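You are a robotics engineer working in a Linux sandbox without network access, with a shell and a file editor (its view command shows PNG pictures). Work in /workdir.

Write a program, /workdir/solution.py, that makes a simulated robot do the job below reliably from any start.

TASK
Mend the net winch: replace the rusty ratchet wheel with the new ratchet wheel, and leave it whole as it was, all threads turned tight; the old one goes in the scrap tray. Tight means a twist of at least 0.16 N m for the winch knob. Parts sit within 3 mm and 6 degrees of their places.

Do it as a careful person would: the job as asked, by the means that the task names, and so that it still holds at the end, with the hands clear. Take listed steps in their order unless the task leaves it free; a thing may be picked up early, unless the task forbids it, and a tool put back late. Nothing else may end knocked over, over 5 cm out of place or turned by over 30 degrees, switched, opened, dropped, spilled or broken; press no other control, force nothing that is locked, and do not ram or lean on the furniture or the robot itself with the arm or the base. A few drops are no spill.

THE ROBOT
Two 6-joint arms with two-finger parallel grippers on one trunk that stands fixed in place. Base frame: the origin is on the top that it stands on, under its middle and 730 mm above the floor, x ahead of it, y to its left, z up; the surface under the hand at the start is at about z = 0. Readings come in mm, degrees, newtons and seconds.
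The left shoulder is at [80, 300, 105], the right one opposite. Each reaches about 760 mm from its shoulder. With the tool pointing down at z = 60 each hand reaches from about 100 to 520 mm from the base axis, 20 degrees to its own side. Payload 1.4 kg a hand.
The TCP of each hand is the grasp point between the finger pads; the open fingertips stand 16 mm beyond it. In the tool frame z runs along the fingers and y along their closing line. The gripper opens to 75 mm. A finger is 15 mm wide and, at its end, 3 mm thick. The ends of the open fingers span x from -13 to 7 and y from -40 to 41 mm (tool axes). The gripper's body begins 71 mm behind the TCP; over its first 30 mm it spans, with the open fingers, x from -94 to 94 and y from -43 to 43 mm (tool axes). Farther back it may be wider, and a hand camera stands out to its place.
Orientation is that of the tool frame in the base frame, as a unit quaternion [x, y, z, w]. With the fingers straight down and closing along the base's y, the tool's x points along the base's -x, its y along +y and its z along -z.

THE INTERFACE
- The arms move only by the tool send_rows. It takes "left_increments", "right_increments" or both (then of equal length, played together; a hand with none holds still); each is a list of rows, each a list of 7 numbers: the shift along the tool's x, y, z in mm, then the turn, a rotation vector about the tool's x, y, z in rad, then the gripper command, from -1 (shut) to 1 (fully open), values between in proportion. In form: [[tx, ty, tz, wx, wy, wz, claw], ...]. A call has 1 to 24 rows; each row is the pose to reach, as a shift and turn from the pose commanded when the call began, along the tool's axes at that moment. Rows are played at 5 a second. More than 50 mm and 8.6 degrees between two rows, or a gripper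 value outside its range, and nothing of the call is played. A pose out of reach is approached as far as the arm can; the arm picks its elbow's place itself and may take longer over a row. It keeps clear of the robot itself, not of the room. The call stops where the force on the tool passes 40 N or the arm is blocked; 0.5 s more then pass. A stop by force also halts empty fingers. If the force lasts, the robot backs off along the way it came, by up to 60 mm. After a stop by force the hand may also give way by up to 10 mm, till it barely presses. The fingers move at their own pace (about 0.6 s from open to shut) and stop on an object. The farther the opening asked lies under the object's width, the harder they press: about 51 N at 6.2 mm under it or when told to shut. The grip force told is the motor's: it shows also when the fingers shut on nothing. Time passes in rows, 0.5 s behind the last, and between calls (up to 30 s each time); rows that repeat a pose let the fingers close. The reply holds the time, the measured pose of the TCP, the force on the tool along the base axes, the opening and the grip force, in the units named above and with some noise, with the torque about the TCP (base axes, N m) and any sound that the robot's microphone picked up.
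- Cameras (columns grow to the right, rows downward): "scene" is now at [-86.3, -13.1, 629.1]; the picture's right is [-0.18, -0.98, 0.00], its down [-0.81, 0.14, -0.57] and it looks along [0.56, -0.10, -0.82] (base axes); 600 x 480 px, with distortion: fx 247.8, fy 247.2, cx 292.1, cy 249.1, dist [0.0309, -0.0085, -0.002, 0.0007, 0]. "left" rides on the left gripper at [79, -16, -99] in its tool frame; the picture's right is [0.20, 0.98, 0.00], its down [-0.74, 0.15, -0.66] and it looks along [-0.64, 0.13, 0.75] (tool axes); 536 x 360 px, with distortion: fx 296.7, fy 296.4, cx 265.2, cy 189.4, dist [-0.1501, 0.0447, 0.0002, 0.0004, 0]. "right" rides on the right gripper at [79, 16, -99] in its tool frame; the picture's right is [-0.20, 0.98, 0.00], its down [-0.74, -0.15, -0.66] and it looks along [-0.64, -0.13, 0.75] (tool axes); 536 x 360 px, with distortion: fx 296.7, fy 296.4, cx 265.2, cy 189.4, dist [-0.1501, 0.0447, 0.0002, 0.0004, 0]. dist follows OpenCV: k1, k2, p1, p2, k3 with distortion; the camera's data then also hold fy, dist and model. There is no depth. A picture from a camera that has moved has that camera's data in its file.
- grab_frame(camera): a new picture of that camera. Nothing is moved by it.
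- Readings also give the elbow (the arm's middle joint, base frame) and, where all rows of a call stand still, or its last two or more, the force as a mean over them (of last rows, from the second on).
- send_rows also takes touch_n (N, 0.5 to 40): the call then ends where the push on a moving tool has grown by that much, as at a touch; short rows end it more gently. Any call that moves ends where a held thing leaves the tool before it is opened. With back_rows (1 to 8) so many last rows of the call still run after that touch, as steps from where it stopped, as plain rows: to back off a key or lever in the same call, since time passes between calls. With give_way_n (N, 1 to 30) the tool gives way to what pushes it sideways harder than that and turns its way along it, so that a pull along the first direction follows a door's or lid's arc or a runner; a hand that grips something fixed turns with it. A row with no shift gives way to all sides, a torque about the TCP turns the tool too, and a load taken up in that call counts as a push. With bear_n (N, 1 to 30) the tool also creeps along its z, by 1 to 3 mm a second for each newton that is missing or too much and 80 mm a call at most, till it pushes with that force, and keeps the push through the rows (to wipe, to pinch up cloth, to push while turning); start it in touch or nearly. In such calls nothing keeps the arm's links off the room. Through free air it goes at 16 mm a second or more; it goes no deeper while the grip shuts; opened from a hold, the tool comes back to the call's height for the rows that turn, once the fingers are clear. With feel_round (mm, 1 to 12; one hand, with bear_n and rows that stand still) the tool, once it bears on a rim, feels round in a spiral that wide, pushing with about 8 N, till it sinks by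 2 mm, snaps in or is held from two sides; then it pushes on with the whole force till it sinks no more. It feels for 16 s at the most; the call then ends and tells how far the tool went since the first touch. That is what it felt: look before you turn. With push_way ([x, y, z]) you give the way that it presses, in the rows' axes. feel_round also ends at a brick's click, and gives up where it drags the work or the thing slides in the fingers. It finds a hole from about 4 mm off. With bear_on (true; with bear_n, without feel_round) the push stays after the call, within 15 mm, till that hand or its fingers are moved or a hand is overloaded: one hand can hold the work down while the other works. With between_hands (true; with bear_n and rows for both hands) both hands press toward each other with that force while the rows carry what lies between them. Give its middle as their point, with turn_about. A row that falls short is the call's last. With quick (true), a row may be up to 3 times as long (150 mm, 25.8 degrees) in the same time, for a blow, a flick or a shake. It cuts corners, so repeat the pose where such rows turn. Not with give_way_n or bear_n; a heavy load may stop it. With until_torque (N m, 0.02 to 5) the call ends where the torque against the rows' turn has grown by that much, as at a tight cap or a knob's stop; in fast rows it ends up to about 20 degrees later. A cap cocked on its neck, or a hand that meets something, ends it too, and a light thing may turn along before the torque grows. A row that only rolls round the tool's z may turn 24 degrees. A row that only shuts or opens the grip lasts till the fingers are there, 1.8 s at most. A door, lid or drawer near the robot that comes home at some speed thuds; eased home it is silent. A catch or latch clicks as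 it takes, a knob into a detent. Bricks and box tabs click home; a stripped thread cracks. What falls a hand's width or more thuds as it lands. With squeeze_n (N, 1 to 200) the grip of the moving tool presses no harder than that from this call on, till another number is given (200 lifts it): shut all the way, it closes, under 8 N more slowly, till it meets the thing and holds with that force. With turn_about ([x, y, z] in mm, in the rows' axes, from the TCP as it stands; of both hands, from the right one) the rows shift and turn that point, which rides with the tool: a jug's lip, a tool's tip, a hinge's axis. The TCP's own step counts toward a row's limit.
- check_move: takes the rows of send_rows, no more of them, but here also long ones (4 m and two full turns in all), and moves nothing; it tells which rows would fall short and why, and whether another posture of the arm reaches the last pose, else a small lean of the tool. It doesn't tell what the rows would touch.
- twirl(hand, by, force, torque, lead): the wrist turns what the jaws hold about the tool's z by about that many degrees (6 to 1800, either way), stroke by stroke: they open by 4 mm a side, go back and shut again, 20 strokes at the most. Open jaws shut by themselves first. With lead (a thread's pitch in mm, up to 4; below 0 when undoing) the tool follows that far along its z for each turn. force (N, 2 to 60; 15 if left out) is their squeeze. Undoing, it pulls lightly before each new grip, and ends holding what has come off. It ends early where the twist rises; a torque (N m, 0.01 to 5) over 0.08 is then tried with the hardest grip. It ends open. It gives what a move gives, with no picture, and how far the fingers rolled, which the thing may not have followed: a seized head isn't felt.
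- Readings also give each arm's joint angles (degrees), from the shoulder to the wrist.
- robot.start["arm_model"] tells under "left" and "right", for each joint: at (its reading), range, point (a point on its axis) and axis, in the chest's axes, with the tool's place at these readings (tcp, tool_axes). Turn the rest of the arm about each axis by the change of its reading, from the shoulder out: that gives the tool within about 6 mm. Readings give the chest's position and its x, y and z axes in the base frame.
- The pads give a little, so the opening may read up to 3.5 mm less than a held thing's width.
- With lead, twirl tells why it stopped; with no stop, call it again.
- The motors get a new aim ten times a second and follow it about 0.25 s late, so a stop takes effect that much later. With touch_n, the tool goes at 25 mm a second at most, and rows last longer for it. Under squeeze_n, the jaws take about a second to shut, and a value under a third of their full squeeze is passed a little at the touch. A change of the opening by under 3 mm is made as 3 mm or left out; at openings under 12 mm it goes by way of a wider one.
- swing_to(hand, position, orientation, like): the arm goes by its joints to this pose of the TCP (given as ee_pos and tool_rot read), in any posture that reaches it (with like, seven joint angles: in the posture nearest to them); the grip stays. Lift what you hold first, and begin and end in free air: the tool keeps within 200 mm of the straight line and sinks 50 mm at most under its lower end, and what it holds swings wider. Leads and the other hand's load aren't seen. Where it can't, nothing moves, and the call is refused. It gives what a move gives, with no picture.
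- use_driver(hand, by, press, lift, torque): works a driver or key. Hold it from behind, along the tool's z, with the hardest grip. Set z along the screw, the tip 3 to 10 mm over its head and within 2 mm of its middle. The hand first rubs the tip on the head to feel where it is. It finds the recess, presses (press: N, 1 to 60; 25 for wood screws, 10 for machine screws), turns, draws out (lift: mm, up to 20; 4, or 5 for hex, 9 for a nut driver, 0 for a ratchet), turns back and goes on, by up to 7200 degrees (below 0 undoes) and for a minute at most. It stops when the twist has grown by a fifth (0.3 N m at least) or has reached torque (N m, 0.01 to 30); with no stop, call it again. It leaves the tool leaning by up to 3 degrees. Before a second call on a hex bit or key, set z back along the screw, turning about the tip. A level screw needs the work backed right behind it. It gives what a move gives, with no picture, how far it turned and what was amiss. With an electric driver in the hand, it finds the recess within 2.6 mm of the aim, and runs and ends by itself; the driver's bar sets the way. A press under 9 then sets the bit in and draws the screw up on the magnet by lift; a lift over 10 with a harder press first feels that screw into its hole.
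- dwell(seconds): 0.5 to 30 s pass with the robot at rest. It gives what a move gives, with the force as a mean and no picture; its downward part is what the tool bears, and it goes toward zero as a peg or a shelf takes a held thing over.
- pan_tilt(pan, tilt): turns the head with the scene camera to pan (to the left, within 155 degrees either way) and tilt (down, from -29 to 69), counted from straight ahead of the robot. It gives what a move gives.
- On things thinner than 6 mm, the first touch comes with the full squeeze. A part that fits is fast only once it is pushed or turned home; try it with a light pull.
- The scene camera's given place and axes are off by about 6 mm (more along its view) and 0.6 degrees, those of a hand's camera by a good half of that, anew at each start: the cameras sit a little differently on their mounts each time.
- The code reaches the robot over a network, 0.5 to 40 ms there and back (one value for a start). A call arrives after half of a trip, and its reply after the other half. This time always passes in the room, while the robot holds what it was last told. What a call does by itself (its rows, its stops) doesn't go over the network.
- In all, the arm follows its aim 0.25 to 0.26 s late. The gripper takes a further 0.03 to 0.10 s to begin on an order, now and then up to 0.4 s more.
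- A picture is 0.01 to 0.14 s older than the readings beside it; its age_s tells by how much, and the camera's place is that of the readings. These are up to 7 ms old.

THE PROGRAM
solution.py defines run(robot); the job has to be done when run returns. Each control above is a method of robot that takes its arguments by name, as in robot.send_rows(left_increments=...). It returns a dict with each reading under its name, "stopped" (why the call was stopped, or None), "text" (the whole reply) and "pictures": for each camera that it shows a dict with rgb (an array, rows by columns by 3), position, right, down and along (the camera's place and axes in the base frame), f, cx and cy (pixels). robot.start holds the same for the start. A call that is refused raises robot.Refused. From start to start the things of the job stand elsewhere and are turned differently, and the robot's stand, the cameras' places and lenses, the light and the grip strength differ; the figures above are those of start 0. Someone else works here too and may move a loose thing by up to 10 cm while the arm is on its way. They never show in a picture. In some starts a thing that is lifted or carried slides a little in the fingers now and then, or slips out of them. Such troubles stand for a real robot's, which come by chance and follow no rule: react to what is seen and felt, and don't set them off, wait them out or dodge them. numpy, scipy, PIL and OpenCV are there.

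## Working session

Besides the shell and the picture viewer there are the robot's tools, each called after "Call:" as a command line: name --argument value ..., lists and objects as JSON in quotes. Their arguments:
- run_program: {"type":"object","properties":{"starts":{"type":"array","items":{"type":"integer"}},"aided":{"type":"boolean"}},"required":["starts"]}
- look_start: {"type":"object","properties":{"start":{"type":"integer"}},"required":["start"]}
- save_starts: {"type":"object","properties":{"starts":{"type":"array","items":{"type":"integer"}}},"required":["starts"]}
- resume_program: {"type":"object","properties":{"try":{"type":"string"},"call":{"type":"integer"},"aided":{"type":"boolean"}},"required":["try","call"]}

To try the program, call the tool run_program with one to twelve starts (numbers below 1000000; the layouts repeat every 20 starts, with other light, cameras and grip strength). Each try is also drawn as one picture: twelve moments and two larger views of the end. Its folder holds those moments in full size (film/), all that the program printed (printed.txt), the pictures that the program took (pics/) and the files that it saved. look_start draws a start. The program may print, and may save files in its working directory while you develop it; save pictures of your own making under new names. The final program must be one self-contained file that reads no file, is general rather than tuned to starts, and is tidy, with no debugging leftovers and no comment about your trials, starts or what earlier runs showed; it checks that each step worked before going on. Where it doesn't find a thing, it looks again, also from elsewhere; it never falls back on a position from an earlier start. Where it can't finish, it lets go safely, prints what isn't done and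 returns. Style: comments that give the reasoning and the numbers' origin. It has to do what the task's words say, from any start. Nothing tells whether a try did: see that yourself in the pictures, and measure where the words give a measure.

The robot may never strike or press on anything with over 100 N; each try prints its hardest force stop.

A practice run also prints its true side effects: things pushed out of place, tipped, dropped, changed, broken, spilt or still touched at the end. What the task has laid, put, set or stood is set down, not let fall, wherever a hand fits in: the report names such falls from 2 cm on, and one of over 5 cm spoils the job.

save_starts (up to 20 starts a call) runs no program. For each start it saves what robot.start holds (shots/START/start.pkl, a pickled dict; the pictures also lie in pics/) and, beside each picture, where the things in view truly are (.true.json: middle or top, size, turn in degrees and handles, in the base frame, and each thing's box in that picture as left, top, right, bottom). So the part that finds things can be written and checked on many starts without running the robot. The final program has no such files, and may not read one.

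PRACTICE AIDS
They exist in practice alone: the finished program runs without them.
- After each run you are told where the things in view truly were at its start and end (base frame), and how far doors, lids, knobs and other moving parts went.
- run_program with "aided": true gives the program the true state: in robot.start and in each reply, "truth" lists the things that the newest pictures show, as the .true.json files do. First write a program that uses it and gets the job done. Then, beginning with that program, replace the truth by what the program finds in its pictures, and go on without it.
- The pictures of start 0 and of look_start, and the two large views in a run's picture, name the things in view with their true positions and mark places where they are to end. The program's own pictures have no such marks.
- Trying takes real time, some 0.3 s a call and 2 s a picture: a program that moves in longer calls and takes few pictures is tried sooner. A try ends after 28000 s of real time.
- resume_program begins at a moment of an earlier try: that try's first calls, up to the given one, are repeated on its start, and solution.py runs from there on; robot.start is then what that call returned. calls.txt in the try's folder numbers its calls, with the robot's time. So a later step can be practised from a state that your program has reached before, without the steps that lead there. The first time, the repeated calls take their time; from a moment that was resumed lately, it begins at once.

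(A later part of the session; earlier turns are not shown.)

Call:
run_program --starts '[414,415,401,409,412,408,418,400,402,403,404,406]' --aided true

```text
start 414: the program ran to its end; ended at 370 s after 236 calls; force stops 0; side effects: none; picture: runs/039_start414/film.png
truly, at the start (base frame, mm): winch plate middle [310.0, -143.0, 71.0], turned -55.0 degrees; new ratchet wheel middle [285.0, -390.0, 21.0], turned 141.0 degrees; strap drum middle [298.0, -127.0, 77.0], turned -55.0 degrees; winch crank middle [319.0, -155.0, 117.0], turned -55.0 degrees; winch knob middle [298.0, -127.0, 122.0], turned -55.0 degrees; rusty ratchet wheel middle [298.0, -127.0, 45.0], turned -55.0 degrees; winch scrap top [295.0, 61.0, 15.0], turned -92.0 degrees; blue lead middle [383.0, 320.0, 3.0]; yellow lead middle [383.0, 380.0, 3.0]; winch repair board middle [335.0, -186.0, 5.0], turned -92.0 degrees; red lead middle [383.0, 440.0, 3.0]; blue plug middle [213.0, 304.0, 7.0], turned 90.0 degrees; blue plug middle [213.0, 336.0, 7.0], turned 90.0 degrees; yellow plug middle [213.0, 364.0, 7.0], turned 90.0 degrees; yellow plug middle [213.0, 396.0, 7.0], turned 90.0 degrees; winch leaflet middle [632.0, -172.0, 133.0], turned -91.0 degrees
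truly, at the end (base frame, mm): winch plate middle [310.0, -143.0, 71.0], turned -55.0 degrees; new ratchet wheel middle [298.0, -126.0, 45.0], turned -145.0 degrees; strap drum middle [298.0, -126.0, 77.0], turned -54.0 degrees; winch crank middle [319.0, -154.0, 117.0], turned -54.0 degrees; winch knob middle [298.0, -126.0, 122.0], turned 67.0 degrees; rusty ratchet wheel middle [298.0, 65.0, 25.0], turned -33.0 degrees; winch scrap top [295.0, 61.0, 15.0], turned -92.0 degrees; blue plug middle [213.0, 304.0, 7.0], turned 90.0 degrees; blue plug middle [213.0, 336.0, 7.0], turned 90.0 degrees; yellow plug middle [213.0, 364.0, 7.0], turned 90.0 degrees; blue lead middle [383.0, 320.0, 3.0]; yellow plug middle [213.0, 396.0, 7.0], turned 90.0 degrees; yellow lead middle [383.0, 380.0, 3.0]; red plug middle [213.0, 424.0, 7.0], turned 90.0 degrees; red plug middle [213.0, 456.0, 7.0], turned 90.0 degrees; red lead middle [383.0, 440.0, 3.0]
The winch is mended.
real time 704 s, cpu 21 s, calls 236

start 415: the program ran to its end; ended at 392 s after 256 calls; force stops 0; side effects: none; picture: runs/039_start415/film.png
truly, at the start (base frame, mm): winch plate middle [321.0, -153.0, 71.0], turned -94.0 degrees; new ratchet wheel middle [159.0, -114.0, 21.0], turned 67.0 degrees; strap drum middle [322.0, -133.0, 77.0], turned -94.0 degrees; winch crank middle [320.0, -168.0, 117.0], turned -94.0 degrees; winch knob middle [322.0, -133.0, 122.0], turned -94.0 degrees; rusty ratchet wheel middle [322.0, -133.0, 45.0], turned -94.0 degrees; winch scrap top [240.0, 163.0, 15.0], turned -91.0 degrees; blue lead middle [333.0, 420.0, 3.0]; yellow lead middle [333.0, 480.0, 3.0]; scrap tray middle [240.0, 163.0, 25.0], turned -91.0 degrees; winch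 leaflet middle [566.0, -120.0, 133.0], turned -91.0 degrees; winch repair board middle [287.0, -83.0, 5.0], turned -91.0 degrees; red lead middle [333.0, 540.0, 3.0]; yellow plug middle [163.0, 464.0, 7.0], turned 90.0 degrees; yellow plug middle [163.0, 496.0, 7.0], turned 90.0 degrees; red plug middle [163.0, 524.0, 7.0], turned 90.0 degrees
truly, at the end (base frame, mm): winch plate middle [321.0, -152.0, 71.0], turned -94.0 degrees; new ratchet wheel middle [322.0, -132.0, 45.0], turned 85.0 degrees; strap drum middle [322.0, -132.0, 77.0], turned -95.0 degrees; winch crank middle [319.0, -167.0, 117.0], turned -95.0 degrees; winch knob middle [322.0, -132.0, 122.0], turned -134.0 degrees; rusty ratchet wheel middle [245.0, 157.0, 25.0], turned -68.0 degrees; winch scrap top [240.0, 163.0, 15.0], turned -91.0 degrees; blue lead middle [333.0, 420.0, 3.0]; yellow lead middle [333.0, 480.0, 3.0]; blue plug middle [163.0, 404.0, 7.0], turned 90.0 degrees; blue plug middle [163.0, 436.0, 7.0], turned 90.0 degrees; red lead middle [333.0, 540.0, 3.0]; scrap tray middle [240.0, 163.0, 25.0], turned -91.0 degrees; winch repair board middle [287.0, -83.0, 5.0], turned -91.0 degrees; winch leaflet middle [566.0, -120.0, 133.0], turned -91.0 degrees
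The winch is mended.
real time 753 s, cpu 22 s, calls 256

start 401: the program ran to its end; ended at 386 s after 305 calls; force stops 0; side effects: none; picture: runs/039_start401/film.png
truly, at the start (base frame, mm): winch plate middle [281.0, -135.0, 71.0], turned -104.0 degrees; new ratchet wheel middle [261.0, -350.0, 21.0], turned -108.0 degrees; strap drum middle [285.0, -116.0, 77.0], turned -104.0 degrees; winch crank middle [277.0, -150.0, 117.0], turned -104.0 degrees; winch knob middle [285.0, -116.0, 122.0], turned -104.0 degrees; rusty ratchet wheel middle [285.0, -116.0, 45.0], turned -104.0 degrees; winch scrap top [238.0, 120.0, 15.0], turned -90.0 degrees; blue lead middle [333.0, 370.0, 3.0]; yellow lead middle [333.0, 430.0, 3.0]; winch repair board middle [288.0, -125.0, 5.0], turned -90.0 degrees; red lead middle [333.0, 490.0, 3.0]; winch leaflet middle [567.0, -115.0, 133.0], turned -91.0 degrees; scrap tray middle [238.0, 120.0, 25.0], turned -90.0 degrees; blue plug middle [163.0, 354.0, 7.0], turned 90.0 degrees; red plug middle [163.0, 474.0, 7.0], turned 90.0 degrees
truly, at the end (base frame, mm): winch plate middle [281.0, -135.0, 71.0], turned -104.0 degrees; new ratchet wheel middle [286.0, -116.0, 45.0], turned -103.0 degrees; strap drum middle [399.0, 32.0, 47.0], turned -62.0 degrees; winch crank middle [416.0, 1.0, 87.0], turned -62.0 degrees; winch knob middle [389.0, -291.0, 18.0], turned 105.0 degrees; rusty ratchet wheel middle [238.0, 122.0, 25.0], turned -113.0 degrees; winch scrap top [238.0, 120.0, 15.0], turned -90.0 degrees; blue lead middle [333.0, 370.0, 3.0]; yellow lead middle [333.0, 430.0, 3.0]; blue plug middle [163.0, 354.0, 7.0], turned 90.0 degrees; blue plug middle [163.0, 386.0, 7.0], turned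 90.0 degrees; yellow plug middle [163.0, 414.0, 7.0], turned 90.0 degrees; yellow plug middle [163.0, 446.0, 7.0], turned 90.0 degrees; red lead middle [333.0, 490.0, 3.0]; red plug middle [163.0, 474.0, 7.0], turned 90.0 degrees; scrap tray middle [238.0, 120.0, 25.0], turned -90.0 degrees
Trying again: the drum and the shaft are not both to be seen
Trying again: the drum and the shaft are not both to be seen
Trying again: the drum and the shaft are not both to be seen
Trying again: the drum and the shaft are not both to be seen
Trying again: the drum and the shaft are not both to be seen
Trying again: the drum and the shaft are not both to be seen
Trying again: the drum and the shaft are not both to be seen
Stopped: Trouble('the drum and the shaft are not both to be seen')
Not done: put the drum and crank back, screw the knob on tight
real time 668 s, cpu 37 s, calls 305

start 409: the program ran to its end; ended at 402 s after 268 calls; force stops 0; side effects: none; picture: runs/039_start409/film.png
truly, at the start (base frame, mm): winch plate middle [250.0, -89.0, 71.0], turned -89.0 degrees; new ratchet wheel middle [203.0, -342.0, 21.0], turned -127.0 degrees; strap drum middle [250.0, -69.0, 77.0], turned -89.0 degrees; winch crank middle [250.0, -104.0, 117.0], turned -89.0 degrees; winch knob middle [250.0, -69.0, 122.0], turned -89.0 degrees; rusty ratchet wheel middle [250.0, -69.0, 45.0], turned -89.0 degrees; winch scrap top [288.0, 120.0, 15.0], turned -90.0 degrees; blue lead middle [383.0, 370.0, 3.0]; yellow lead middle [383.0, 430.0, 3.0]; winch repair board middle [338.0, -125.0, 5.0], turned -90.0 degrees; blue plug middle [213.0, 354.0, 7.0], turned 90.0 degrees; red lead middle [383.0, 490.0, 3.0]; blue plug middle [213.0, 386.0, 7.0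], turned 90.0 degrees; scrap tray middle [288.0, 120.0, 25.0], turned -90.0 degrees; winch leaflet middle [623.0, -145.0, 133.0], turned -93.0 degrees; red plug middle [213.0, 506.0, 7.0], turned 90.0 degrees
truly, at the end (base frame, mm): winch plate middle [250.0, -88.0, 71.0], turned -89.0 degrees; new ratchet wheel middle [249.0, -68.0, 45.0], turned -89.0 degrees; strap drum middle [250.0, -68.0, 77.0], turned -87.0 degrees; winch crank middle [250.0, -103.0, 117.0], turned -89.0 degrees; winch knob middle [250.0, -68.0, 122.0], turned 45.0 degrees; rusty ratchet wheel middle [288.0, 120.0, 25.0], turned -37.0 degrees; winch scrap top [288.0, 120.0, 15.0], turned -90.0 degrees; blue plug middle [213.0, 386.0, 7.0], turned 90.0 degrees; yellow plug middle [213.0, 414.0, 7.0], turned 90.0 degrees; blue plug middle [213.0, 354.0, 7.0], turned 90.0 degrees; yellow plug middle [213.0, 446.0, 7.0], turned 90.0 degrees; red plug middle [213.0, 474.0, 7.0], turned 90.0 degrees; red plug middle [213.0, 506.0, 7.0], turned 90.0 degrees; blue lead middle [383.0, 370.0, 3.0]; yellow lead middle [383.0, 430.0, 3.0]; red lead middle [383.0, 490.0, 3.0]
The winch is mended.
real time 755 s, cpu 22 s, calls 268

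start 412: the program ran to its end; ended at 399 s after 261 calls; force stops 0; side effects: none; picture: runs/039_start412/film.png
truly, at the start (base frame, mm): winch plate middle [222.0, -28.0, 71.0], turned -101.0 degrees; new ratchet wheel middle [268.0, -331.0, 21.0], turned -39.0 degrees; strap drum middle [226.0, -8.0, 77.0], turned -101.0 degrees; winch crank middle [219.0, -43.0, 117.0], turned -101.0 degrees; winch knob middle [226.0, -8.0, 122.0], turned -101.0 degrees; rusty ratchet wheel middle [226.0, -8.0, 45.0], turned -101.0 degrees; winch scrap top [238.0, 156.0, 15.0], turned -90.0 degrees; blue lead middle [333.0, 420.0, 3.0]; yellow lead middle [333.0, 480.0, 3.0]; scrap tray middle [238.0, 156.0, 25.0], turned -90.0 degrees; winch repair board middle [287.0, -90.0, 5.0], turned -90.0 degrees; winch leaflet middle [564.0, -75.0, 133.0], turned -87.0 degrees; red lead middle [333.0, 540.0, 3.0]; yellow plug middle [163.0, 464.0, 7.0], turned 90.0 degrees; yellow plug middle [163.0, 496.0, 7.0], turned 90.0 degrees; red plug middle [163.0, 524.0, 7.0], turned 90.0 degrees
truly, at the end (base frame, mm): winch plate middle [223.0, -28.0, 71.0], turned -102.0 degrees; new ratchet wheel middle [227.0, -8.0, 45.0], turned 78.0 degrees; strap drum middle [227.0, -8.0, 77.0], turned -102.0 degrees; winch crank middle [220.0, -42.0, 117.0], turned -102.0 degrees; winch knob middle [227.0, -8.0, 122.0], turned 157.0 degrees; rusty ratchet wheel middle [241.0, 154.0, 25.0], turned -39.0 degrees; winch scrap top [238.0, 156.0, 15.0], turned -90.0 degrees; blue lead middle [333.0, 420.0, 3.0]; yellow lead middle [333.0, 480.0, 3.0]; blue plug middle [163.0, 404.0, 7.0], turned 90.0 degrees; blue plug middle [163.0, 436.0, 7.0], turned 90.0 degrees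; red lead middle [333.0, 540.0, 3.0]; scrap tray middle [238.0, 156.0, 25.0], turned -90.0 degrees; winch repair board middle [287.0, -90.0, 5.0], turned -90.0 degrees; winch leaflet middle [564.0, -75.0, 133.0], turned -87.0 degrees
The winch is mended.
real time 732 s, cpu 22 s, calls 261

start 408: the program ran to its end; ended at 410 s after 253 calls; force stops 0; side effects: none; picture: runs/039_start408/film.png
truly, at the start (base frame, mm): winch plate middle [363.0, -26.0, 71.0], turned -133.0 degrees; new ratchet wheel middle [228.0, -185.0, 21.0], turned 13.0 degrees; strap drum middle [377.0, -11.0, 77.0], turned -133.0 degrees; winch crank middle [353.0, -37.0, 117.0], turned -133.0 degrees; winch knob middle [377.0, -11.0, 122.0], turned -133.0 degrees; rusty ratchet wheel middle [377.0, -11.0, 45.0], turned -133.0 degrees; winch scrap top [288.0, 170.0, 15.0], turned -90.0 degrees; blue lead middle [383.0, 420.0, 3.0]; scrap tray middle [288.0, 170.0, 25.0], turned -90.0 degrees; yellow lead middle [383.0, 480.0, 3.0]; winch leaflet middle [621.0, -185.0, 133.0], turned -90.0 degrees; winch repair board middle [338.0, -75.0, 5.0], turned -90.0 degrees; red lead middle [383.0, 540.0, 3.0]; yellow plug middle [213.0, 496.0, 7.0], turned 90.0 degrees; red plug middle [213.0, 524.0, 7.0], turned 90.0 degrees; red plug middle [213.0, 556.0, 7.0], turned 90.0 degrees
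truly, at the end (base frame, mm): winch plate middle [365.0, -25.0, 71.0], turned -133.0 degrees; new ratchet wheel middle [379.0, -10.0, 45.0], turned 48.0 degrees; strap drum middle [379.0, -10.0, 77.0], turned -133.0 degrees; winch crank middle [355.0, -35.0, 117.0], turned -133.0 degrees; winch knob middle [379.0, -10.0, 122.0], turned -75.0 degrees; rusty ratchet wheel middle [289.0, 170.0, 25.0], turned -122.0 degrees; winch scrap top [288.0, 170.0, 15.0], turned -90.0 degrees; blue plug middle [213.0, 404.0, 7.0], turned 90.0 degrees; blue plug middle [213.0, 436.0, 7.0], turned 90.0 degrees; yellow plug middle [213.0, 464.0, 7.0], turned 90.0 degrees; yellow plug middle [213.0, 496.0, 7.0], turned 90.0 degrees; blue lead middle [383.0, 420.0, 3.0]; red plug middle [213.0, 524.0, 7.0], turned 90.0 degrees; yellow lead middle [383.0, 480.0, 3.0]; red lead middle [383.0, 540.0, 3.0]; scrap tray middle [288.0, 170.0, 25.0], turned -90.0 degrees
The winch is mended.
real time 736 s, cpu 22 s, calls 253

start 418: the program ran to its end; ended at 394 s after 245 calls; force stops 0; side effects: none; picture: runs/039_start418/film.png
truly, at the start (base frame, mm): winch plate middle [369.0, 25.0, 71.0], turned -144.0 degrees; new ratchet wheel middle [217.0, -194.0, 21.0], turned -171.0 degrees; strap drum middle [385.0, 37.0, 77.0], turned -144.0 degrees; winch crank middle [357.0, 16.0, 117.0], turned -144.0 degrees; winch knob middle [385.0, 37.0, 122.0], turned -144.0 degrees; rusty ratchet wheel middle [385.0, 37.0, 45.0], turned -144.0 degrees; winch scrap top [297.0, 248.0, 15.0], turned -94.0 degrees; scrap tray middle [297.0, 248.0, 25.0], turned -94.0 degrees; blue lead middle [383.0, 520.0, 3.0]; blue plug middle [213.0, 504.0, 7.0], turned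 90.0 degrees; yellow lead middle [383.0, 580.0, 3.0]; winch repair board middle [328.0, 0.0, 5.0], turned -94.0 degrees; blue plug middle [213.0, 536.0, 7.0], turned 90.0 degrees; winch leaflet middle [631.0, 45.0, 133.0], turned -89.0 degrees; yellow plug middle [213.0, 564.0, 7.0], turned 90.0 degrees; red lead middle [383.0, 640.0, 3.0]
truly, at the end (base frame, mm): winch plate middle [368.0, 24.0, 71.0], turned -144.0 degrees; new ratchet wheel middle [384.0, 37.0, 45.0], turned -144.0 degrees; strap drum middle [385.0, 37.0, 77.0], turned -146.0 degrees; winch crank middle [356.0, 18.0, 117.0], turned -146.0 degrees; winch knob middle [384.0, 36.0, 122.0], turned -109.0 degrees; rusty ratchet wheel middle [297.0, 249.0, 25.0], turned -103.0 degrees; winch scrap top [297.0, 248.0, 15.0], turned -94.0 degrees; blue plug middle [213.0, 504.0, 7.0], turned 90.0 degrees; scrap tray middle [297.0, 248.0, 25.0], turned -94.0 degrees; blue lead middle [383.0, 520.0, 3.0]; yellow lead middle [383.0, 580.0, 3.0]; red lead middle [383.0, 640.0, 3.0]; winch repair board middle [328.0, 0.0, 5.0], turned -94.0 degrees
The winch is mended.
real time 723 s, cpu 22 s, calls 245

start 400: the program ran to its end; ended at 427 s after 264 calls; force stops 0; side effects: none; picture: runs/039_start400/film.png
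truly, at the start (base frame, mm): winch plate middle [287.0, -66.0, 71.0], turned -100.0 degrees; new ratchet wheel middle [230.0, -341.0, 21.0], turned -134.0 degrees; strap drum middle [290.0, -46.0, 77.0], turned -100.0 degrees; winch crank middle [284.0, -81.0, 117.0], turned -100.0 degrees; winch knob middle [290.0, -46.0, 122.0], turned -100.0 degrees; rusty ratchet wheel middle [290.0, -46.0, 45.0], turned -100.0 degrees; winch scrap top [283.0, 124.0, 15.0], turned -89.0 degrees; blue lead middle [383.0, 370.0, 3.0]; yellow lead middle [383.0, 430.0, 3.0]; blue plug middle [213.0, 354.0, 7.0], turned 90.0 degrees; winch repair board middle [337.0, -120.0, 5.0], turned -89.0 degrees; blue plug middle [213.0, 386.0, 7.0], turned 90.0 degrees; red lead middle [383.0, 490.0, 3.0]; scrap tray middle [283.0, 124.0, 25.0], turned -89.0 degrees; winch leaflet middle [623.0, -134.0, 133.0], turned -89.0 degrees; red plug middle [213.0, 506.0, 7.0], turned 90.0 degrees
truly, at the end (base frame, mm): winch plate middle [287.0, -66.0, 71.0], turned -100.0 degrees; new ratchet wheel middle [290.0, -47.0, 45.0], turned -10.0 degrees; strap drum middle [291.0, -47.0, 77.0], turned -99.0 degrees; winch crank middle [284.0, -81.0, 117.0], turned -101.0 degrees; winch knob middle [290.0, -46.0, 122.0], turned -1.0 degrees; rusty ratchet wheel middle [285.0, 123.0, 25.0], turned -38.0 degrees; winch scrap top [283.0, 124.0, 15.0], turned -89.0 degrees; blue plug middle [213.0, 386.0, 7.0], turned 90.0 degrees; yellow plug middle [213.0, 414.0, 7.0], turned 90.0 degrees; blue plug middle [213.0, 354.0, 7.0], turned 90.0 degrees; yellow plug middle [213.0, 446.0, 7.0], turned 90.0 degrees; red plug middle [213.0, 474.0, 7.0], turned 90.0 degrees; blue lead middle [383.0, 370.0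, 3.0]; yellow lead middle [383.0, 430.0, 3.0]; red plug middle [213.0, 506.0, 7.0], turned 90.0 degrees; red lead middle [383.0, 490.0, 3.0]
The winch is mended.
real time 792 s, cpu 23 s, calls 264

start 402: the program ran to its end; ended at 396 s after 255 calls; force stops 0; side effects: none; picture: runs/039_start402/film.png
truly, at the start (base frame, mm): winch plate middle [341.0, 36.0, 71.0], turned -83.0 degrees; new ratchet wheel middle [310.0, -226.0, 21.0], turned -132.0 degrees; strap drum middle [339.0, 56.0, 77.0], turned -83.0 degrees; winch crank middle [343.0, 21.0, 117.0], turned -83.0 degrees; winch knob middle [339.0, 56.0, 122.0], turned -83.0 degrees; rusty ratchet wheel middle [339.0, 56.0, 45.0], turned -83.0 degrees; winch scrap top [287.0, 264.0, 15.0], turned -90.0 degrees; scrap tray middle [287.0, 264.0, 25.0], turned -90.0 degrees; blue lead middle [383.0, 520.0, 3.0]; winch leaflet middle [630.0, 124.0, 133.0], turned -88.0 degrees; blue plug middle [213.0, 504.0, 7.0], turned 90.0 degrees; winch repair board middle [337.0, 19.0, 5.0], turned -90.0 degrees; yellow lead middle [383.0, 580.0, 3.0]; blue plug middle [213.0, 536.0, 7.0], turned 90.0 degrees; yellow plug middle [213.0, 564.0, 7.0], turned 90.0 degrees; red lead middle [383.0, 640.0, 3.0]
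truly, at the end (base frame, mm): winch plate middle [341.0, 36.0, 71.0], turned -83.0 degrees; new ratchet wheel middle [339.0, 56.0, 45.0], turned -173.0 degrees; strap drum middle [338.0, 56.0, 77.0], turned -84.0 degrees; winch crank middle [342.0, 20.0, 117.0], turned -84.0 degrees; winch knob middle [339.0, 56.0, 122.0], turned 39.0 degrees; rusty ratchet wheel middle [289.0, 266.0, 25.0], turned -8.0 degrees; winch scrap top [287.0, 264.0, 15.0], turned -90.0 degrees; blue plug middle [213.0, 504.0, 7.0], turned 90.0 degrees; scrap tray middle [287.0, 264.0, 25.0], turned -90.0 degrees; blue plug middle [213.0, 536.0, 7.0], turned 90.0 degrees; blue lead middle [383.0, 520.0, 3.0]; yellow plug middle [213.0, 564.0, 7.0], turned 90.0 degrees; yellow lead middle [383.0, 580.0, 3.0]; red lead middle [383.0, 640.0, 3.0]; winch repair board middle [337.0, 19.0, 5.0], turned -90.0 degrees
The winch is mended.
real time 717 s, cpu 22 s, calls 255

start 403: the program ran to its end; ended at 378 s after 244 calls; force stops 0; side effects: none; picture: runs/039_start403/film.png
truly, at the start (base frame, mm): winch plate middle [326.0, 33.0, 71.0], turned -76.0 degrees; new ratchet wheel middle [240.0, -174.0, 21.0], turned 45.0 degrees; strap drum middle [321.0, 52.0, 77.0], turned -76.0 degrees; winch crank middle [329.0, 18.0, 117.0], turned -76.0 degrees; winch knob middle [321.0, 52.0, 122.0], turned -76.0 degrees; rusty ratchet wheel middle [321.0, 52.0, 45.0], turned -76.0 degrees; winch scrap top [296.0, 218.0, 15.0], turned -92.0 degrees; scrap tray middle [296.0, 218.0, 25.0], turned -92.0 degrees; blue lead middle [383.0, 470.0, 3.0]; yellow lead middle [383.0, 530.0, 3.0]; blue plug middle [213.0, 486.0, 7.0], turned 90.0 degrees; winch repair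 board middle [335.0, -28.0, 5.0], turned -92.0 degrees; yellow plug middle [213.0, 514.0, 7.0], turned 90.0 degrees; red lead middle [383.0, 590.0, 3.0]; yellow plug middle [213.0, 546.0, 7.0], turned 90.0 degrees; winch leaflet middle [623.0, -46.0, 133.0], turned -92.0 degrees
truly, at the end (base frame, mm): winch plate middle [326.0, 33.0, 71.0], turned -76.0 degrees; new ratchet wheel middle [321.0, 53.0, 45.0], turned 104.0 degrees; strap drum middle [321.0, 52.0, 77.0], turned -77.0 degrees; winch crank middle [329.0, 18.0, 117.0], turned -76.0 degrees; winch knob middle [321.0, 53.0, 122.0], turned 50.0 degrees; rusty ratchet wheel middle [296.0, 219.0, 25.0], turned -17.0 degrees; winch scrap top [296.0, 219.0, 15.0], turned -92.0 degrees; blue plug middle [213.0, 454.0, 7.0], turned 90.0 degrees; blue plug middle [213.0, 486.0, 7.0], turned 90.0 degrees; yellow plug middle [213.0, 514.0, 7.0], turned 90.0 degrees; blue lead middle [383.0, 470.0, 3.0]; scrap tray middle [296.0, 219.0, 25.0], turned -92.0 degrees; yellow lead middle [383.0, 530.0, 3.0]; red lead middle [383.0, 590.0, 3.0]; winch repair board middle [335.0, -28.0, 5.0], turned -92.0 degrees
The winch is mended.
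real time 711 s, cpu 21 s, calls 244

start 404: the program ran to its end; ended at 382 s after 248 calls; force stops 0; side effects: none; picture: runs/039_start404/film.png
truly, at the start (base frame, mm): winch plate middle [320.0, 60.0, 71.0], turned -47.0 degrees; new ratchet wheel middle [225.0, -169.0, 21.0], turned -16.0 degrees; strap drum middle [306.0, 75.0, 77.0], turned -47.0 degrees; winch crank middle [330.0, 49.0, 117.0], turned -47.0 degrees; winch knob middle [306.0, 75.0, 122.0], turned -47.0 degrees; rusty ratchet wheel middle [306.0, 75.0, 45.0], turned -47.0 degrees; winch scrap top [280.0, 255.0, 15.0], turned -89.0 degrees; scrap tray middle [280.0, 255.0, 25.0], turned -89.0 degrees; blue lead middle [383.0, 520.0, 3.0]; blue plug middle [213.0, 504.0, 7.0], turned 90.0 degrees; yellow lead middle [383.0, 580.0, 3.0]; winch repair board middle [334.0, 11.0, 5.0], turned -89.0 degrees; winch leaflet middle [610.0, 54.0, 133.0], turned -89.0 degrees; blue plug middle [213.0, 536.0, 7.0], turned 90.0 degrees; yellow plug middle [213.0, 564.0, 7.0], turned 90.0 degrees; red lead middle [383.0, 640.0, 3.0]
truly, at the end (base frame, mm): winch plate middle [320.0, 60.0, 71.0], turned -47.0 degrees; new ratchet wheel middle [307.0, 75.0, 45.0], turned -47.0 degrees; strap drum middle [307.0, 75.0, 77.0], turned -47.0 degrees; winch crank middle [331.0, 49.0, 117.0], turned -47.0 degrees; winch knob middle [306.0, 75.0, 122.0], turned 28.0 degrees; rusty ratchet wheel middle [280.0, 254.0, 25.0], turned -44.0 degrees; winch scrap top [280.0, 255.0, 15.0], turned -89.0 degrees; blue plug middle [213.0, 504.0, 7.0], turned 90.0 degrees; scrap tray middle [280.0, 255.0, 25.0], turned -89.0 degrees; blue lead middle [383.0, 520.0, 3.0]; yellow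 lead middle [383.0, 580.0, 3.0]; red lead middle [383.0, 640.0, 3.0]; winch repair board middle [334.0, 11.0, 5.0], turned -89.0 degrees
The winch is mended.
real time 723 s, cpu 21 s, calls 248

start 406: the program ran to its end; ended at 412 s after 269 calls; force stops 0; side effects: none; picture: runs/039_start406/film.png
truly, at the start (base frame, mm): winch plate middle [366.0, -12.0, 71.0], turned -51.0 degrees; new ratchet wheel middle [240.0, -183.0, 21.0], turned -108.0 degrees; strap drum middle [353.0, 4.0, 77.0], turned -51.0 degrees; winch crank middle [375.0, -23.0, 117.0], turned -51.0 degrees; winch knob middle [353.0, 4.0, 122.0], turned -51.0 degrees; rusty ratchet wheel middle [353.0, 4.0, 45.0], turned -51.0 degrees; winch scrap top [286.0, 226.0, 15.0], turned -90.0 degrees; scrap tray middle [286.0, 226.0, 25.0], turned -90.0 degrees; blue lead middle [383.0, 520.0, 3.0]; blue plug middle [213.0, 504.0, 7.0], turned 90.0 degrees; winch repair board middle [338.0, -19.0, 5.0], turned -90.0 degrees; yellow lead middle [383.0, 580.0, 3.0]; blue plug middle [213.0, 536.0, 7.0], turned 90.0 degrees; yellow plug middle [213.0, 564.0, 7.0], turned 90.0 degrees; winch leaflet middle [624.0, -10.0, 133.0], turned -88.0 degrees; red lead middle [383.0, 640.0, 3.0]
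truly, at the end (base frame, mm): winch plate middle [336.0, 20.0, 71.0], turned -50.0 degrees; new ratchet wheel middle [323.0, 35.0, 45.0], turned -139.0 degrees; strap drum middle [323.0, 35.0, 77.0], turned -49.0 degrees; winch crank middle [345.0, 8.0, 117.0], turned -49.0 degrees; winch knob middle [323.0, 35.0, 122.0], turned 11.0 degrees; rusty ratchet wheel middle [288.0, 226.0, 25.0], turned -18.0 degrees; winch scrap top [286.0, 226.0, 15.0], turned -90.0 degrees; blue plug middle [213.0, 504.0, 7.0], turned 90.0 degrees; scrap tray middle [286.0, 226.0, 25.0], turned -90.0 degrees; blue lead middle [383.0, 520.0, 3.0]; yellow lead middle [383.0, 580.0, 3.0]; red lead middle [383.0, 640.0, 3.0]; winch repair board middle [338.0, -18.0, 5.0], turned -90.0 degrees
Trying again: the rusty wheel has slipped from the left hand
The winch is mended.
real time 748 s, cpu 23 s, calls 269
```

```bash
cd /workdir && grep -n "put_on Grip(left drum" runs/039_start401/trace.txt | head -3; awk '/put_on Grip\(left drum/{c++} c==1' runs/039_start401/trace.txt | head -70 | cut -c1-220
```

```text
276:[143 225s]    put_on Grip(left drum off 24 tilt 36)
330:[164 244s]    put_on Grip(left drum off 12 tilt 36)
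384:[185 265s]    put_on Grip(left drum off 0 tilt 36)
[143 225s]    put_on Grip(left drum off 24 tilt 36)
[143 225s]     thread_on Grip(left drum off 24 tilt 36) -104.1
[143 225s]      travel left (287.3 -126.9 173.9) .
[145 227s]       . travel l tip (288.3 -125.2 175.2) aim-q (0.4 -1.0 -0.8 -4.2 -0.3 0.2) F (3 -2 -1) T (0.12 0.03 -0.04) o 54.9 drum (286.5 -116.4 148.3)/-103.5/0.2 T-est (1.4 2.3 -2.9)/-1/1
[145 227s]      watch right (285.8 -118.0 -0.0)
[147 227s]      LOOK l d(-0.2 -0.4 0.3) r(0.0 -0.2 -0.1) r d(-0.4 -0.0 -0.3) r(0.0 0.1 -0.2) drum:0.68 crank:0.41 cpu 0.1
[147 227s]              drum (286.7 -116.8 148.1)/-104.7/0.8 T-est (2.6 1.4 -2.7)/1/1
[147 227s]      watch right (285.8 -118.0 -0.0) 120
[147 227s]      watch right (285.8 -118.0 -0.0) 180
[147 227s]      watch right (285.8 -118.0 -0.0) 150
[147 227s]      !! thread_on Trouble the drum and the shaft are not both to be seen
[147 227s]     !! put_on Trouble the drum and the shaft are not both to be seen
[147 227s]    !! carry Trouble the drum and the shaft are not both to be seen
Trying again: the drum and the shaft are not both to be seen
[147 227s]   free_hands
CHECKPOINT 147_set_down call 147
[147 227s]    set_down Grip(left drum off 24 tilt 36) aside
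[147 227s]     bring_over Grip(left drum off 24 tilt 36) [(395.6 26.5 11.0),(397.2 126.4 11.0),(396.9 106.5 11.0)] 20
[147 227s]      travel left (402.9 20.7 58.3) . onward=[[(402.9 20.7 38.3),.]]
[149 230s]       . travel l tip (402.8 22.6 55.6) aim-q (-0.0 -3.0 -0.8 -4.5 0.3 0.7) F (6 -4 -4) T (0.11 0.13 -0.04) o 54.9 drum (395.5 28.5 28.4)/-63.2/0.5 T-est (-0.6 3.7 -1.0)/0/2
[149 230s]     lower left (395.6 26.5 11.0) -63.2
[150 232s]      . move l tip (404.1 19.7 38.5) aim-q (0.3 -0.0 -0.8 -4.4 -0.3 0.6) F (1 1 1) T (0.15 0.25 -0.08) o 54.9 drum (397.2 25.0 11.0)/-63.2/1.1 T-est (-0.7 4.5 -0.6)/0/0
[150 232s]     let_go left
[151 233s]      . release l tip (404.1 20.7 38.2) aim-q (0.2 -0.3 -0.2 -0.2 0.0 0.4) F (0 0 0) T (-0.03 0.02 -0.03) o 75.0 
[152 234s]      . move l tip (378.4 42.4 89.2) aim-q (0.3 -1.0 0.7 1.3 0.2 0.4) F (4 -3 0) T (-0.05 -0.08 0.02) o 75.0 
[153 234s]     LOOK l d(0.2 0.2 0.2) r(0.1 0.0 -0.0) drum:0.75 crank:0.45 cpu 0.5
[153 234s]             drum (396.8 27.8 11.0)/-63.1/0.0 T-est (-0.8 2.2 -0.6)/0/0
[153 234s]   locate drum
[153 234s]    watcher (396.8 27.8 11.0) 90
[153 234s]     retire right
[153 234s]     watch left (396.8 27.8 11.0) 90
[153 234s]      travel left (326.8 84.3 150.0) .
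[155 236s]       . travel l tip (327.6 85.2 151.3) aim-q (-0.1 -0.7 -1.3 1.5 -0.7 -0.6) F (-0 -0 -2) T (-0.04 -0.09 0.04) o 75.0 
[156 236s]    LOOK l d(2.1 -1.4 0.7) r(-0.2 -0.2 0.2) winch:0.61 new w:0.51 drum:0.82 crank:0.47 cpu 0.3
[156 236s]            winch (285.6 -117.9 -0.0)/-103.9/0.0 T-est (0.2 2.3 0.0)/-0/0
[156 236s]            drum (397.5 28.2 11.1)/-62.9/0.0 T-est (-1.6 1.8 -0.7)/-0/0
[156 236s]   carry drum winch
[156 236s]    take drum winch
[156 236s]     approach drum winch
[156 236s]      reach_for drum winch
[156 236s]       retire right
[156 236s]       get_bearings left
[156 236s]       travel left (362.7 71.1 125.9) . [[(372.9 58.5 103.6),.],[(383.1 46.0 81.4),.],[(393.3 33.4 59.1),.]]
[158 238s]        . travel l tip (362.8 72.0 125.1) aim-q (-0.5 -1.0 0.8 -1.2 -1.4 -1.0) F (4 -3 3) T (0.09 0.04 0.08) o 75.0 
[159 238s]      LOOK l d(-1.5 0.3 -0.7) r(0.3 0.2 -0.3) winch:0.58 new w:0.53 drum:0.80 crank:0.48 cpu 0.4
[159 238s]              winch (285.8 -117.9 -0.0)/-103.9/0.0 T-est (0.0 2.3 0.0)/-0/0
[159 238s]              drum (397.8 28.0 11.0)/-62.9/0.0 T-est (-1.8 2.0 -0.6)/-0/0
[160 240s]     . move l tip (390.3 35.9 65.7) aim-q (0.3 0.8 0.6 -0.9 -0.3 0.5) F (0 0 2) T (0.09 0.05 -0.05) o 75.0 
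[161 240s]     LOOK l d(0.1 0.3 0.6) r(0.2 -0.1 0.0) drum:0.72 crank:0.50 cpu 0.5
[161 240s]             drum (396.5 26.8 11.0)/-63.1/0.0 T-est (-0.5 3.2 -0.6)/0/0
[162 242s]     . move l tip (402.1 19.3 37.9) aim-q (0.3 1.1 -1.4 -0.7 0.5 0.6) F (-4 3 0) T (0.00 0.10 -0.08) o 75.0 
[163 243s]     . shut l tip (402.6 19.4 38.1) aim-q (0.3 1.1 -1.4 -0.6 0.4 0.5) F (-3 3 -0) T (0.03 0.06 -0.09) o 54.0 
[164 244s]    . move l tip (402.6 18.7 60.2) aim-q (0.3 -2.8 -3.0 -1.5 0.0 0.4) F (0 0 -9) T (0.00 -0.01 -0.04) o 54.0 drum (396.5 26.2 33.2)/-63.1/0.1 T-est (-0.5 3.7 -1.8)/0/1
CHECKPOINT 164_put_on call 164
```

```bash
cd /workdir && grep -n "winch (" runs/039_start406/trace.txt | cut -c1-120 | awk 'NR<=30'; awk '/achieve rusty/{c++} c==1' runs/039_start406/trace.txt | head -75 | cut -c1-220
```

```text
1:[  1   0s]  SPOT True winch (346.5 8.5 -0.0)/-50.4/0.0 T-est (6.7 -5.0 0.0)/-1/0
18:[  6   8s]                winch (346.6 8.4 -0.0)/-50.6/0.0 T-est (6.7 -5.0 0.0)/-0/0
23:[  9  10s]              winch (346.6 8.5 -0.0)/-50.7/0.0 T-est (6.7 -5.0 0.0)/-0/0
27:[ 11  11s]             winch (346.7 8.4 0.0)/-50.7/0.0 T-est (6.7 -4.9 0.0)/-0/0
45:[ 20  36s]              winch (346.8 8.2 0.0)/-50.6/0.0 T-est (6.5 -4.8 0.0)/-0/0
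56:[ 25  54s]              winch (346.9 8.1 0.0)/-50.7/0.0 T-est (6.5 -4.6 0.0)/-0/0
67:[ 30  73s]              winch (346.8 8.1 0.0)/-50.6/0.0 T-est (6.5 -4.6 0.0)/-0/0
78:[ 35  91s]              winch (346.8 8.0 0.0)/-50.5/0.0 T-est (6.5 -3.6 0.0)/-0/0
89:[ 40 110s]              winch (346.6 7.9 0.0)/-50.6/0.0 T-est (6.7 -3.4 0.0)/-0/0
97:[ 44 116s]              winch (346.5 7.9 0.0)/-50.7/0.0 T-est (6.8 -3.5 0.0)/-0/0
110:[ 50 123s]             winch (346.4 7.9 0.0)/-50.5/0.0 T-est (6.9 -3.5 0.0)/-0/0
123:[ 53 126s]              winch (346.6 7.8 0.0)/-50.5/0.0 T-est (6.6 -3.3 0.0)/-0/0
127:[ 55 127s]             winch (346.5 7.8 -0.0)/-50.6/0.0 T-est (6.8 -3.4 0.0)/-0/0
161:[ 69 143s]              winch (346.5 8.0 0.0)/-50.6/0.0 T-est (6.8 -3.5 -0.0)/-0/0
165:[ 71 145s]             winch (346.5 8.1 0.0)/-50.5/0.0 T-est (6.8 -3.7 -0.0)/-0/0
191:[ 82 157s]            winch (317.5 39.2 -0.0)/-49.7/0.0 T-est (5.5 -4.0 0.0)/-0/0
193:[ 83 157s]            winch (317.5 39.2 -0.0)/-49.6/0.0 T-est (5.6 -3.9 0.0)/-0/0
203:[ 86 160s]              winch (317.5 39.1 -0.0)/-49.5/0.0 T-est (5.6 -3.9 0.0)/-0/0
207:[ 88 161s]             winch (317.1 38.9 0.0)/-49.5/0.0 T-est (5.9 -3.7 0.0)/-0/0
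218:[ 94 168s]              winch (317.3 39.1 -0.0)/-49.6/0.0 T-est (5.7 -3.9 0.0)/-0/0
227:[ 97 170s]              winch (317.5 39.3 -0.0)/-49.6/0.0 T-est (5.6 -4.1 0.0)/-0/0
236:[102 176s]             winch (317.4 39.2 -0.0)/-49.5/0.0 T-est (5.7 -4.0 0.0)/-0/0
252:[107 182s]                winch (317.4 39.2 -0.0)/-49.6/0.0 T-est (5.7 -3.9 0.0)/-0/0
256:[110 184s]              winch (317.3 39.1 -0.0)/-49.6/0.0 T-est (5.7 -3.9 0.0)/-0/0
260:[112 186s]             winch (317.1 39.1 -0.0)/-49.6/0.0 T-est (5.9 -3.9 0.0)/-0/0
275:[121 197s]              winch (317.3 39.1 -0.0)/-49.6/0.0 T-est (5.8 -3.9 0.0)/-0/0
278:[124 198s]              winch (317.4 39.2 -0.0)/-49.7/0.0 T-est (5.6 -3.9 0.0)/-0/0
293:[134 210s]              winch (317.5 39.3 -0.0)/-49.7/0.0 T-est (5.6 -4.0 0.0)/-0/0
302:[139 216s]              winch (317.3 39.5 -0.0)/-49.7/0.0 T-est (5.8 -4.2 0.0)/-0/0
305:[140 216s]              winch (317.3 39.6 -0.0)/-49.7/0.0 T-est (5.8 -4.4 0.0)/-0/0
[ 66 140s]  achieve rusty wheel tray
[ 66 140s]   carry rusty wheel tray
[ 66 140s]    take rusty wheel tray
[ 66 140s]     approach rusty wheel tray
[ 66 140s]      reach_for rusty wheel tray
[ 66 140s]       retire right
[ 66 140s]       get_bearings left
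[ 66 140s]       travel left (329.8 28.4 105.3) . [[(334.4 22.7 90.9),.],[(339.1 17.0 76.4),.],[(343.8 11.3 61.9),.]]
[ 68 143s]        . travel l tip (326.6 26.7 105.4) aim-q (-0.2 0.9 -1.3 1.0 -0.3 -1.0) F (-3 4 -3) T (-0.02 -0.09 0.04) o 75.0 
[ 69 143s]      LOOK l d(-0.2 0.9 -1.4) r(0.4 0.1 0.1) winch:0.61 rusty:0.50 cpu 0.1
[ 69 143s]              winch (346.5 8.0 0.0)/-50.6/0.0 T-est (6.8 -3.5 -0.0)/-0/0
[ 69 143s]              rusty (346.6 8.2 35.0)/-51.1/0.0 T-est (6.4 -4.2 -0.4)/0/0
[ 70 145s]     . move l tip (337.4 17.8 77.5) aim-q (-0.5 0.8 0.6 -1.2 -0.6 -0.9) F (-0 -0 2) T (0.08 0.05 0.02) o 75.0 
[ 71 145s]     LOOK l d(0.1 -0.2 -0.1) r(-0.1 -0.1 -0.1) winch:0.51 rusty:0.49 cpu 0.1
[ 71 145s]             winch (346.5 8.1 0.0)/-50.5/0.0 T-est (6.8 -3.7 -0.0)/-0/0
[ 71 145s]             rusty (346.6 8.3 35.0)/-51.1/0.0 T-est (6.4 -4.3 -0.4)/0/0
[ 72 146s]     . move l tip (348.6 5.1 48.9) aim-q (-0.4 1.1 0.4 -0.7 -0.6 0.1) F (0 0 3) T (0.10 0.00 -0.01) o 75.0 
[ 73 147s]     . nudge l tip (349.5 4.8 48.3) aim-q (-0.4 1.2 0.4 -0.5 -0.5 -0.9) F (-0 -2 2) T (0.11 0.08 0.03) o 75.0 
[ 74 148s]     . nudge l tip (347.7 7.0 46.0) aim-q (-0.3 1.0 0.3 1.0 -0.4 -0.7) F (-1 -0 3) T (-0.03 -0.08 0.05) o 75.0 
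[ 75 149s]     . nudge l tip (349.1 6.1 47.7) aim-q (-0.2 1.0 -1.1 0.9 -0.3 0.4) F (-4 3 -2) T (-0.03 -0.09 0.02) o 75.0 
[ 76 150s]     . shut l tip (348.4 6.0 47.5) aim-q (-0.2 0.8 -0.8 0.5 -0.1 0.3) F (-5 3 1) T (-0.03 -0.11 -0.02) o 21.6 
CHECKPOINT 076_take_off call 76
[ 76 150s]    take_off Grip(left rusty wheel off 0 tilt 27)
[ 76 150s]     draw_off Grip(left rusty wheel off 0 tilt 27) -51.1 -51.1
[ 77 153s]      . move l tip (334.8 21.7 115.0) aim-q (-0.1 -2.5 -5.0 -1.8 -0.1 0.4) F (-7 6 -19) T (-0.04 0.00 -0.01) o 9.7 rusty (331.7 25.2 103.0)/-51.2/8.3 T-est (-3.7 6.9 -48.3)/0/9
[ 77 153s]      !! draw_off Slipped the rusty wheel has slipped from the left hand
[ 77 153s]     !! take_off Slipped the rusty wheel has slipped from the left hand
[ 77 153s]    !! carry Slipped the rusty wheel has slipped from the left hand
Trying again: the rusty wheel has slipped from the left hand
[ 77 153s]   free_hands
[ 77 153s]    let_go left
[ 78 155s]     . release l tip (332.2 24.8 105.0) aim-q (-0.0 -1.0 -0.8 -0.4 0.0 -0.0) F (-1 -0 -3) T (0.02 0.01 0.02) o 75.0 
[ 79 156s]     . move l tip (323.1 39.0 163.0) aim-q (-0.3 -0.8 -1.1 1.1 -0.6 -0.6) F (-1 0 -1) T (-0.01 -0.08 0.07) o 75.0 
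[ 79 156s]   locate rusty wheel
[ 79 156s]    watcher (346.5 8.1 0.0) 150
[ 79 156s]     retire right
[ 79 156s]     watch left (346.5 8.1 0.0) 150
[ 79 156s]      travel left (241.4 115.2 150.0) .
[ 81 157s]       . travel l tip (240.5 115.1 152.1) aim-q (-0.0 -0.5 0.8 -1.3 0.3 0.4) F (2 -2 2) T (0.03 0.10 -0.06) o 75.0 
[ 82 157s]    LOOK l d(-0.2 -0.8 0.5) r(-0.3 -0.0 0.0) winch:0.53 cpu 0.3
[ 82 157s]            winch (317.5 39.2 -0.0)/-49.7/0.0 T-est (5.5 -4.0 0.0)/-0/0
[ 83 157s]    LOOK l d(1.3 -1.2 0.5) r(-0.4 -0.3 0.2) winch:0.59 rusty:0.52 cpu 0.1
[ 83 157s]            winch (317.5 39.2 -0.0)/-49.6/0.0 T-est (5.6 -3.9 0.0)/-0/0
[ 83 157s]   carry rusty wheel tray
[ 83 157s]    take rusty wheel tray
[ 83 157s]     approach rusty wheel tray
[ 83 157s]      reach_for rusty wheel tray
[ 83 157s]       retire right
[ 83 157s]       get_bearings left
[ 83 157s]       travel left (300.5 59.3 105.4) . [[(305.3 53.7 90.9),.],[(310.1 48.0 76.4),.],[(314.9 42.4 62.0),.]]
[ 85 160s]        . travel l tip (301.1 59.4 102.9) aim-q (-0.3 0.6 -1.1 -1.0 -0.5 -0.7) F (-4 2 -2) T (0.06 0.05 0.07) o 75.0 
[ 86 160s]      LOOK l d(0.3 0.6 -0.0) r(0.1 -0.2 -0.1) winch:0.60 rusty:0.52 cpu 0.1
[ 86 160s]              winch (317.5 39.1 -0.0)/-49.5/0.0 T-est (5.6 -3.9 0.0)/-0/0
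[ 86 160s]              rusty (317.7 39.1 35.0)/-49.5/0.0 T-est (5.3 -4.1 -0.4)/0/0
[ 87 161s]     . move l tip (309.8 49.2 77.3) aim-q (0.1 0.4 1.0 -1.3 -0.5 0.4) F (0 -0 2) T (0.06 0.02 -0.02) o 75.0 
[ 88 161s]     LOOK l d(1.0 0.2 0.0) r(-0.1 -0.2 0.0) winch:0.52 rusty:0.51 cpu 0.1
[ 88 161s]             winch (317.1 38.9 0.0)/-49.5/0.0 T-est (5.9 -3.7 0.0)/-0/0
[ 88 161s]             rusty (317.4 38.9 35.0)/-49.6/0.0 T-est (5.6 -3.9 -0.4)/1/0
[ 89 162s]     . move l tip (320.8 36.5 49.2) aim-q (0.2 0.7 1.0 -1.1 -0.5 0.1) F (1 -1 2) T (0.11 0.00 -0.04) o 75.0 
[ 90 163s]     . nudge l tip (318.4 38.0 47.6) aim-q (0.1 0.9 0.8 0.8 -0.7 -0.9) F (1 1 2) T (-0.03 -0.07 0.03) o 75.0 
[ 91 164s]     . nudge l tip (318.5 36.4 47.4) aim-q (0.1 0.8 0.7 -1.1 -0.3 0.5) F (0 0 2) T (0.08 0.06 0.00) o 75.0 
[ 92 165s]     . shut l tip (318.1 36.0 46.9) aim-q (0.1 0.7 0.7 -1.2 -0.2 0.4) F (-0 -0 2) T (0.00 0.10 -0.05) o 21.6 
CHECKPOINT 092_take_off call 92
[ 92 165s]    take_off Grip(left rusty wheel off 0 tilt 27)
[ 92 165s]     draw_off Grip(left rusty wheel off 0 tilt 27) -49.6 -49.6
[ 93 168s]      . move l tip (319.3 38.1 152.2) aim-q (0.3 -0.3 -1.5 -0.1 0.4 -0.4) F (-3 3 -6) T (-0.03 -0.01 0.01) o 21.6 rusty (317.5 40.2 140.3)/-49.7/0.6 T-est (4.4 -5.2 -0.7)/-0/1
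[ 94 168s]      LOOK l d(-1.0 -0.4 0.1) r(-0.1 0.2 0.0) winch:0.64 rusty:0.51 cpu 0.1
[ 94 168s]              winch (317.3 39.1 -0.0)/-49.6/0.0 T-est (5.7 -3.9 0.0)/-0/0
[ 94 168s]              rusty (316.6 39.4 140.5)/-49.6/0.9 T-est (5.3 -3.3 -0.9)/-0/1
CHECKPOINT 094_set_down call 94
[ 94 168s]    set_down Grip(left rusty wheel off 0 tilt 27) tray
[ 94 168s]     put_in_tray Grip(left rusty wheel off 0 tilt 27)
[ 94 168s]      bring_over Grip(left rusty wheel off 0 tilt 27) [(278.4 230.7 15.0)] 45
[ 94 168s]       travel left (280.6 230.2 71.8) . onward=[[(280.6 230.2 26.8),.]]
[ 96 170s]        . travel l tip (277.8 231.6 69.5) aim-q (-0.2 -0.8 -0.1 -2.1 0.2 0.4) F (3 -0 -0) T (0.04 0.12 -0.05) o 21.6 rusty (275.5 232.1 57.8)/-17.6/0.4 T-est (6.4 -6.1 0.8)/-0/1
```

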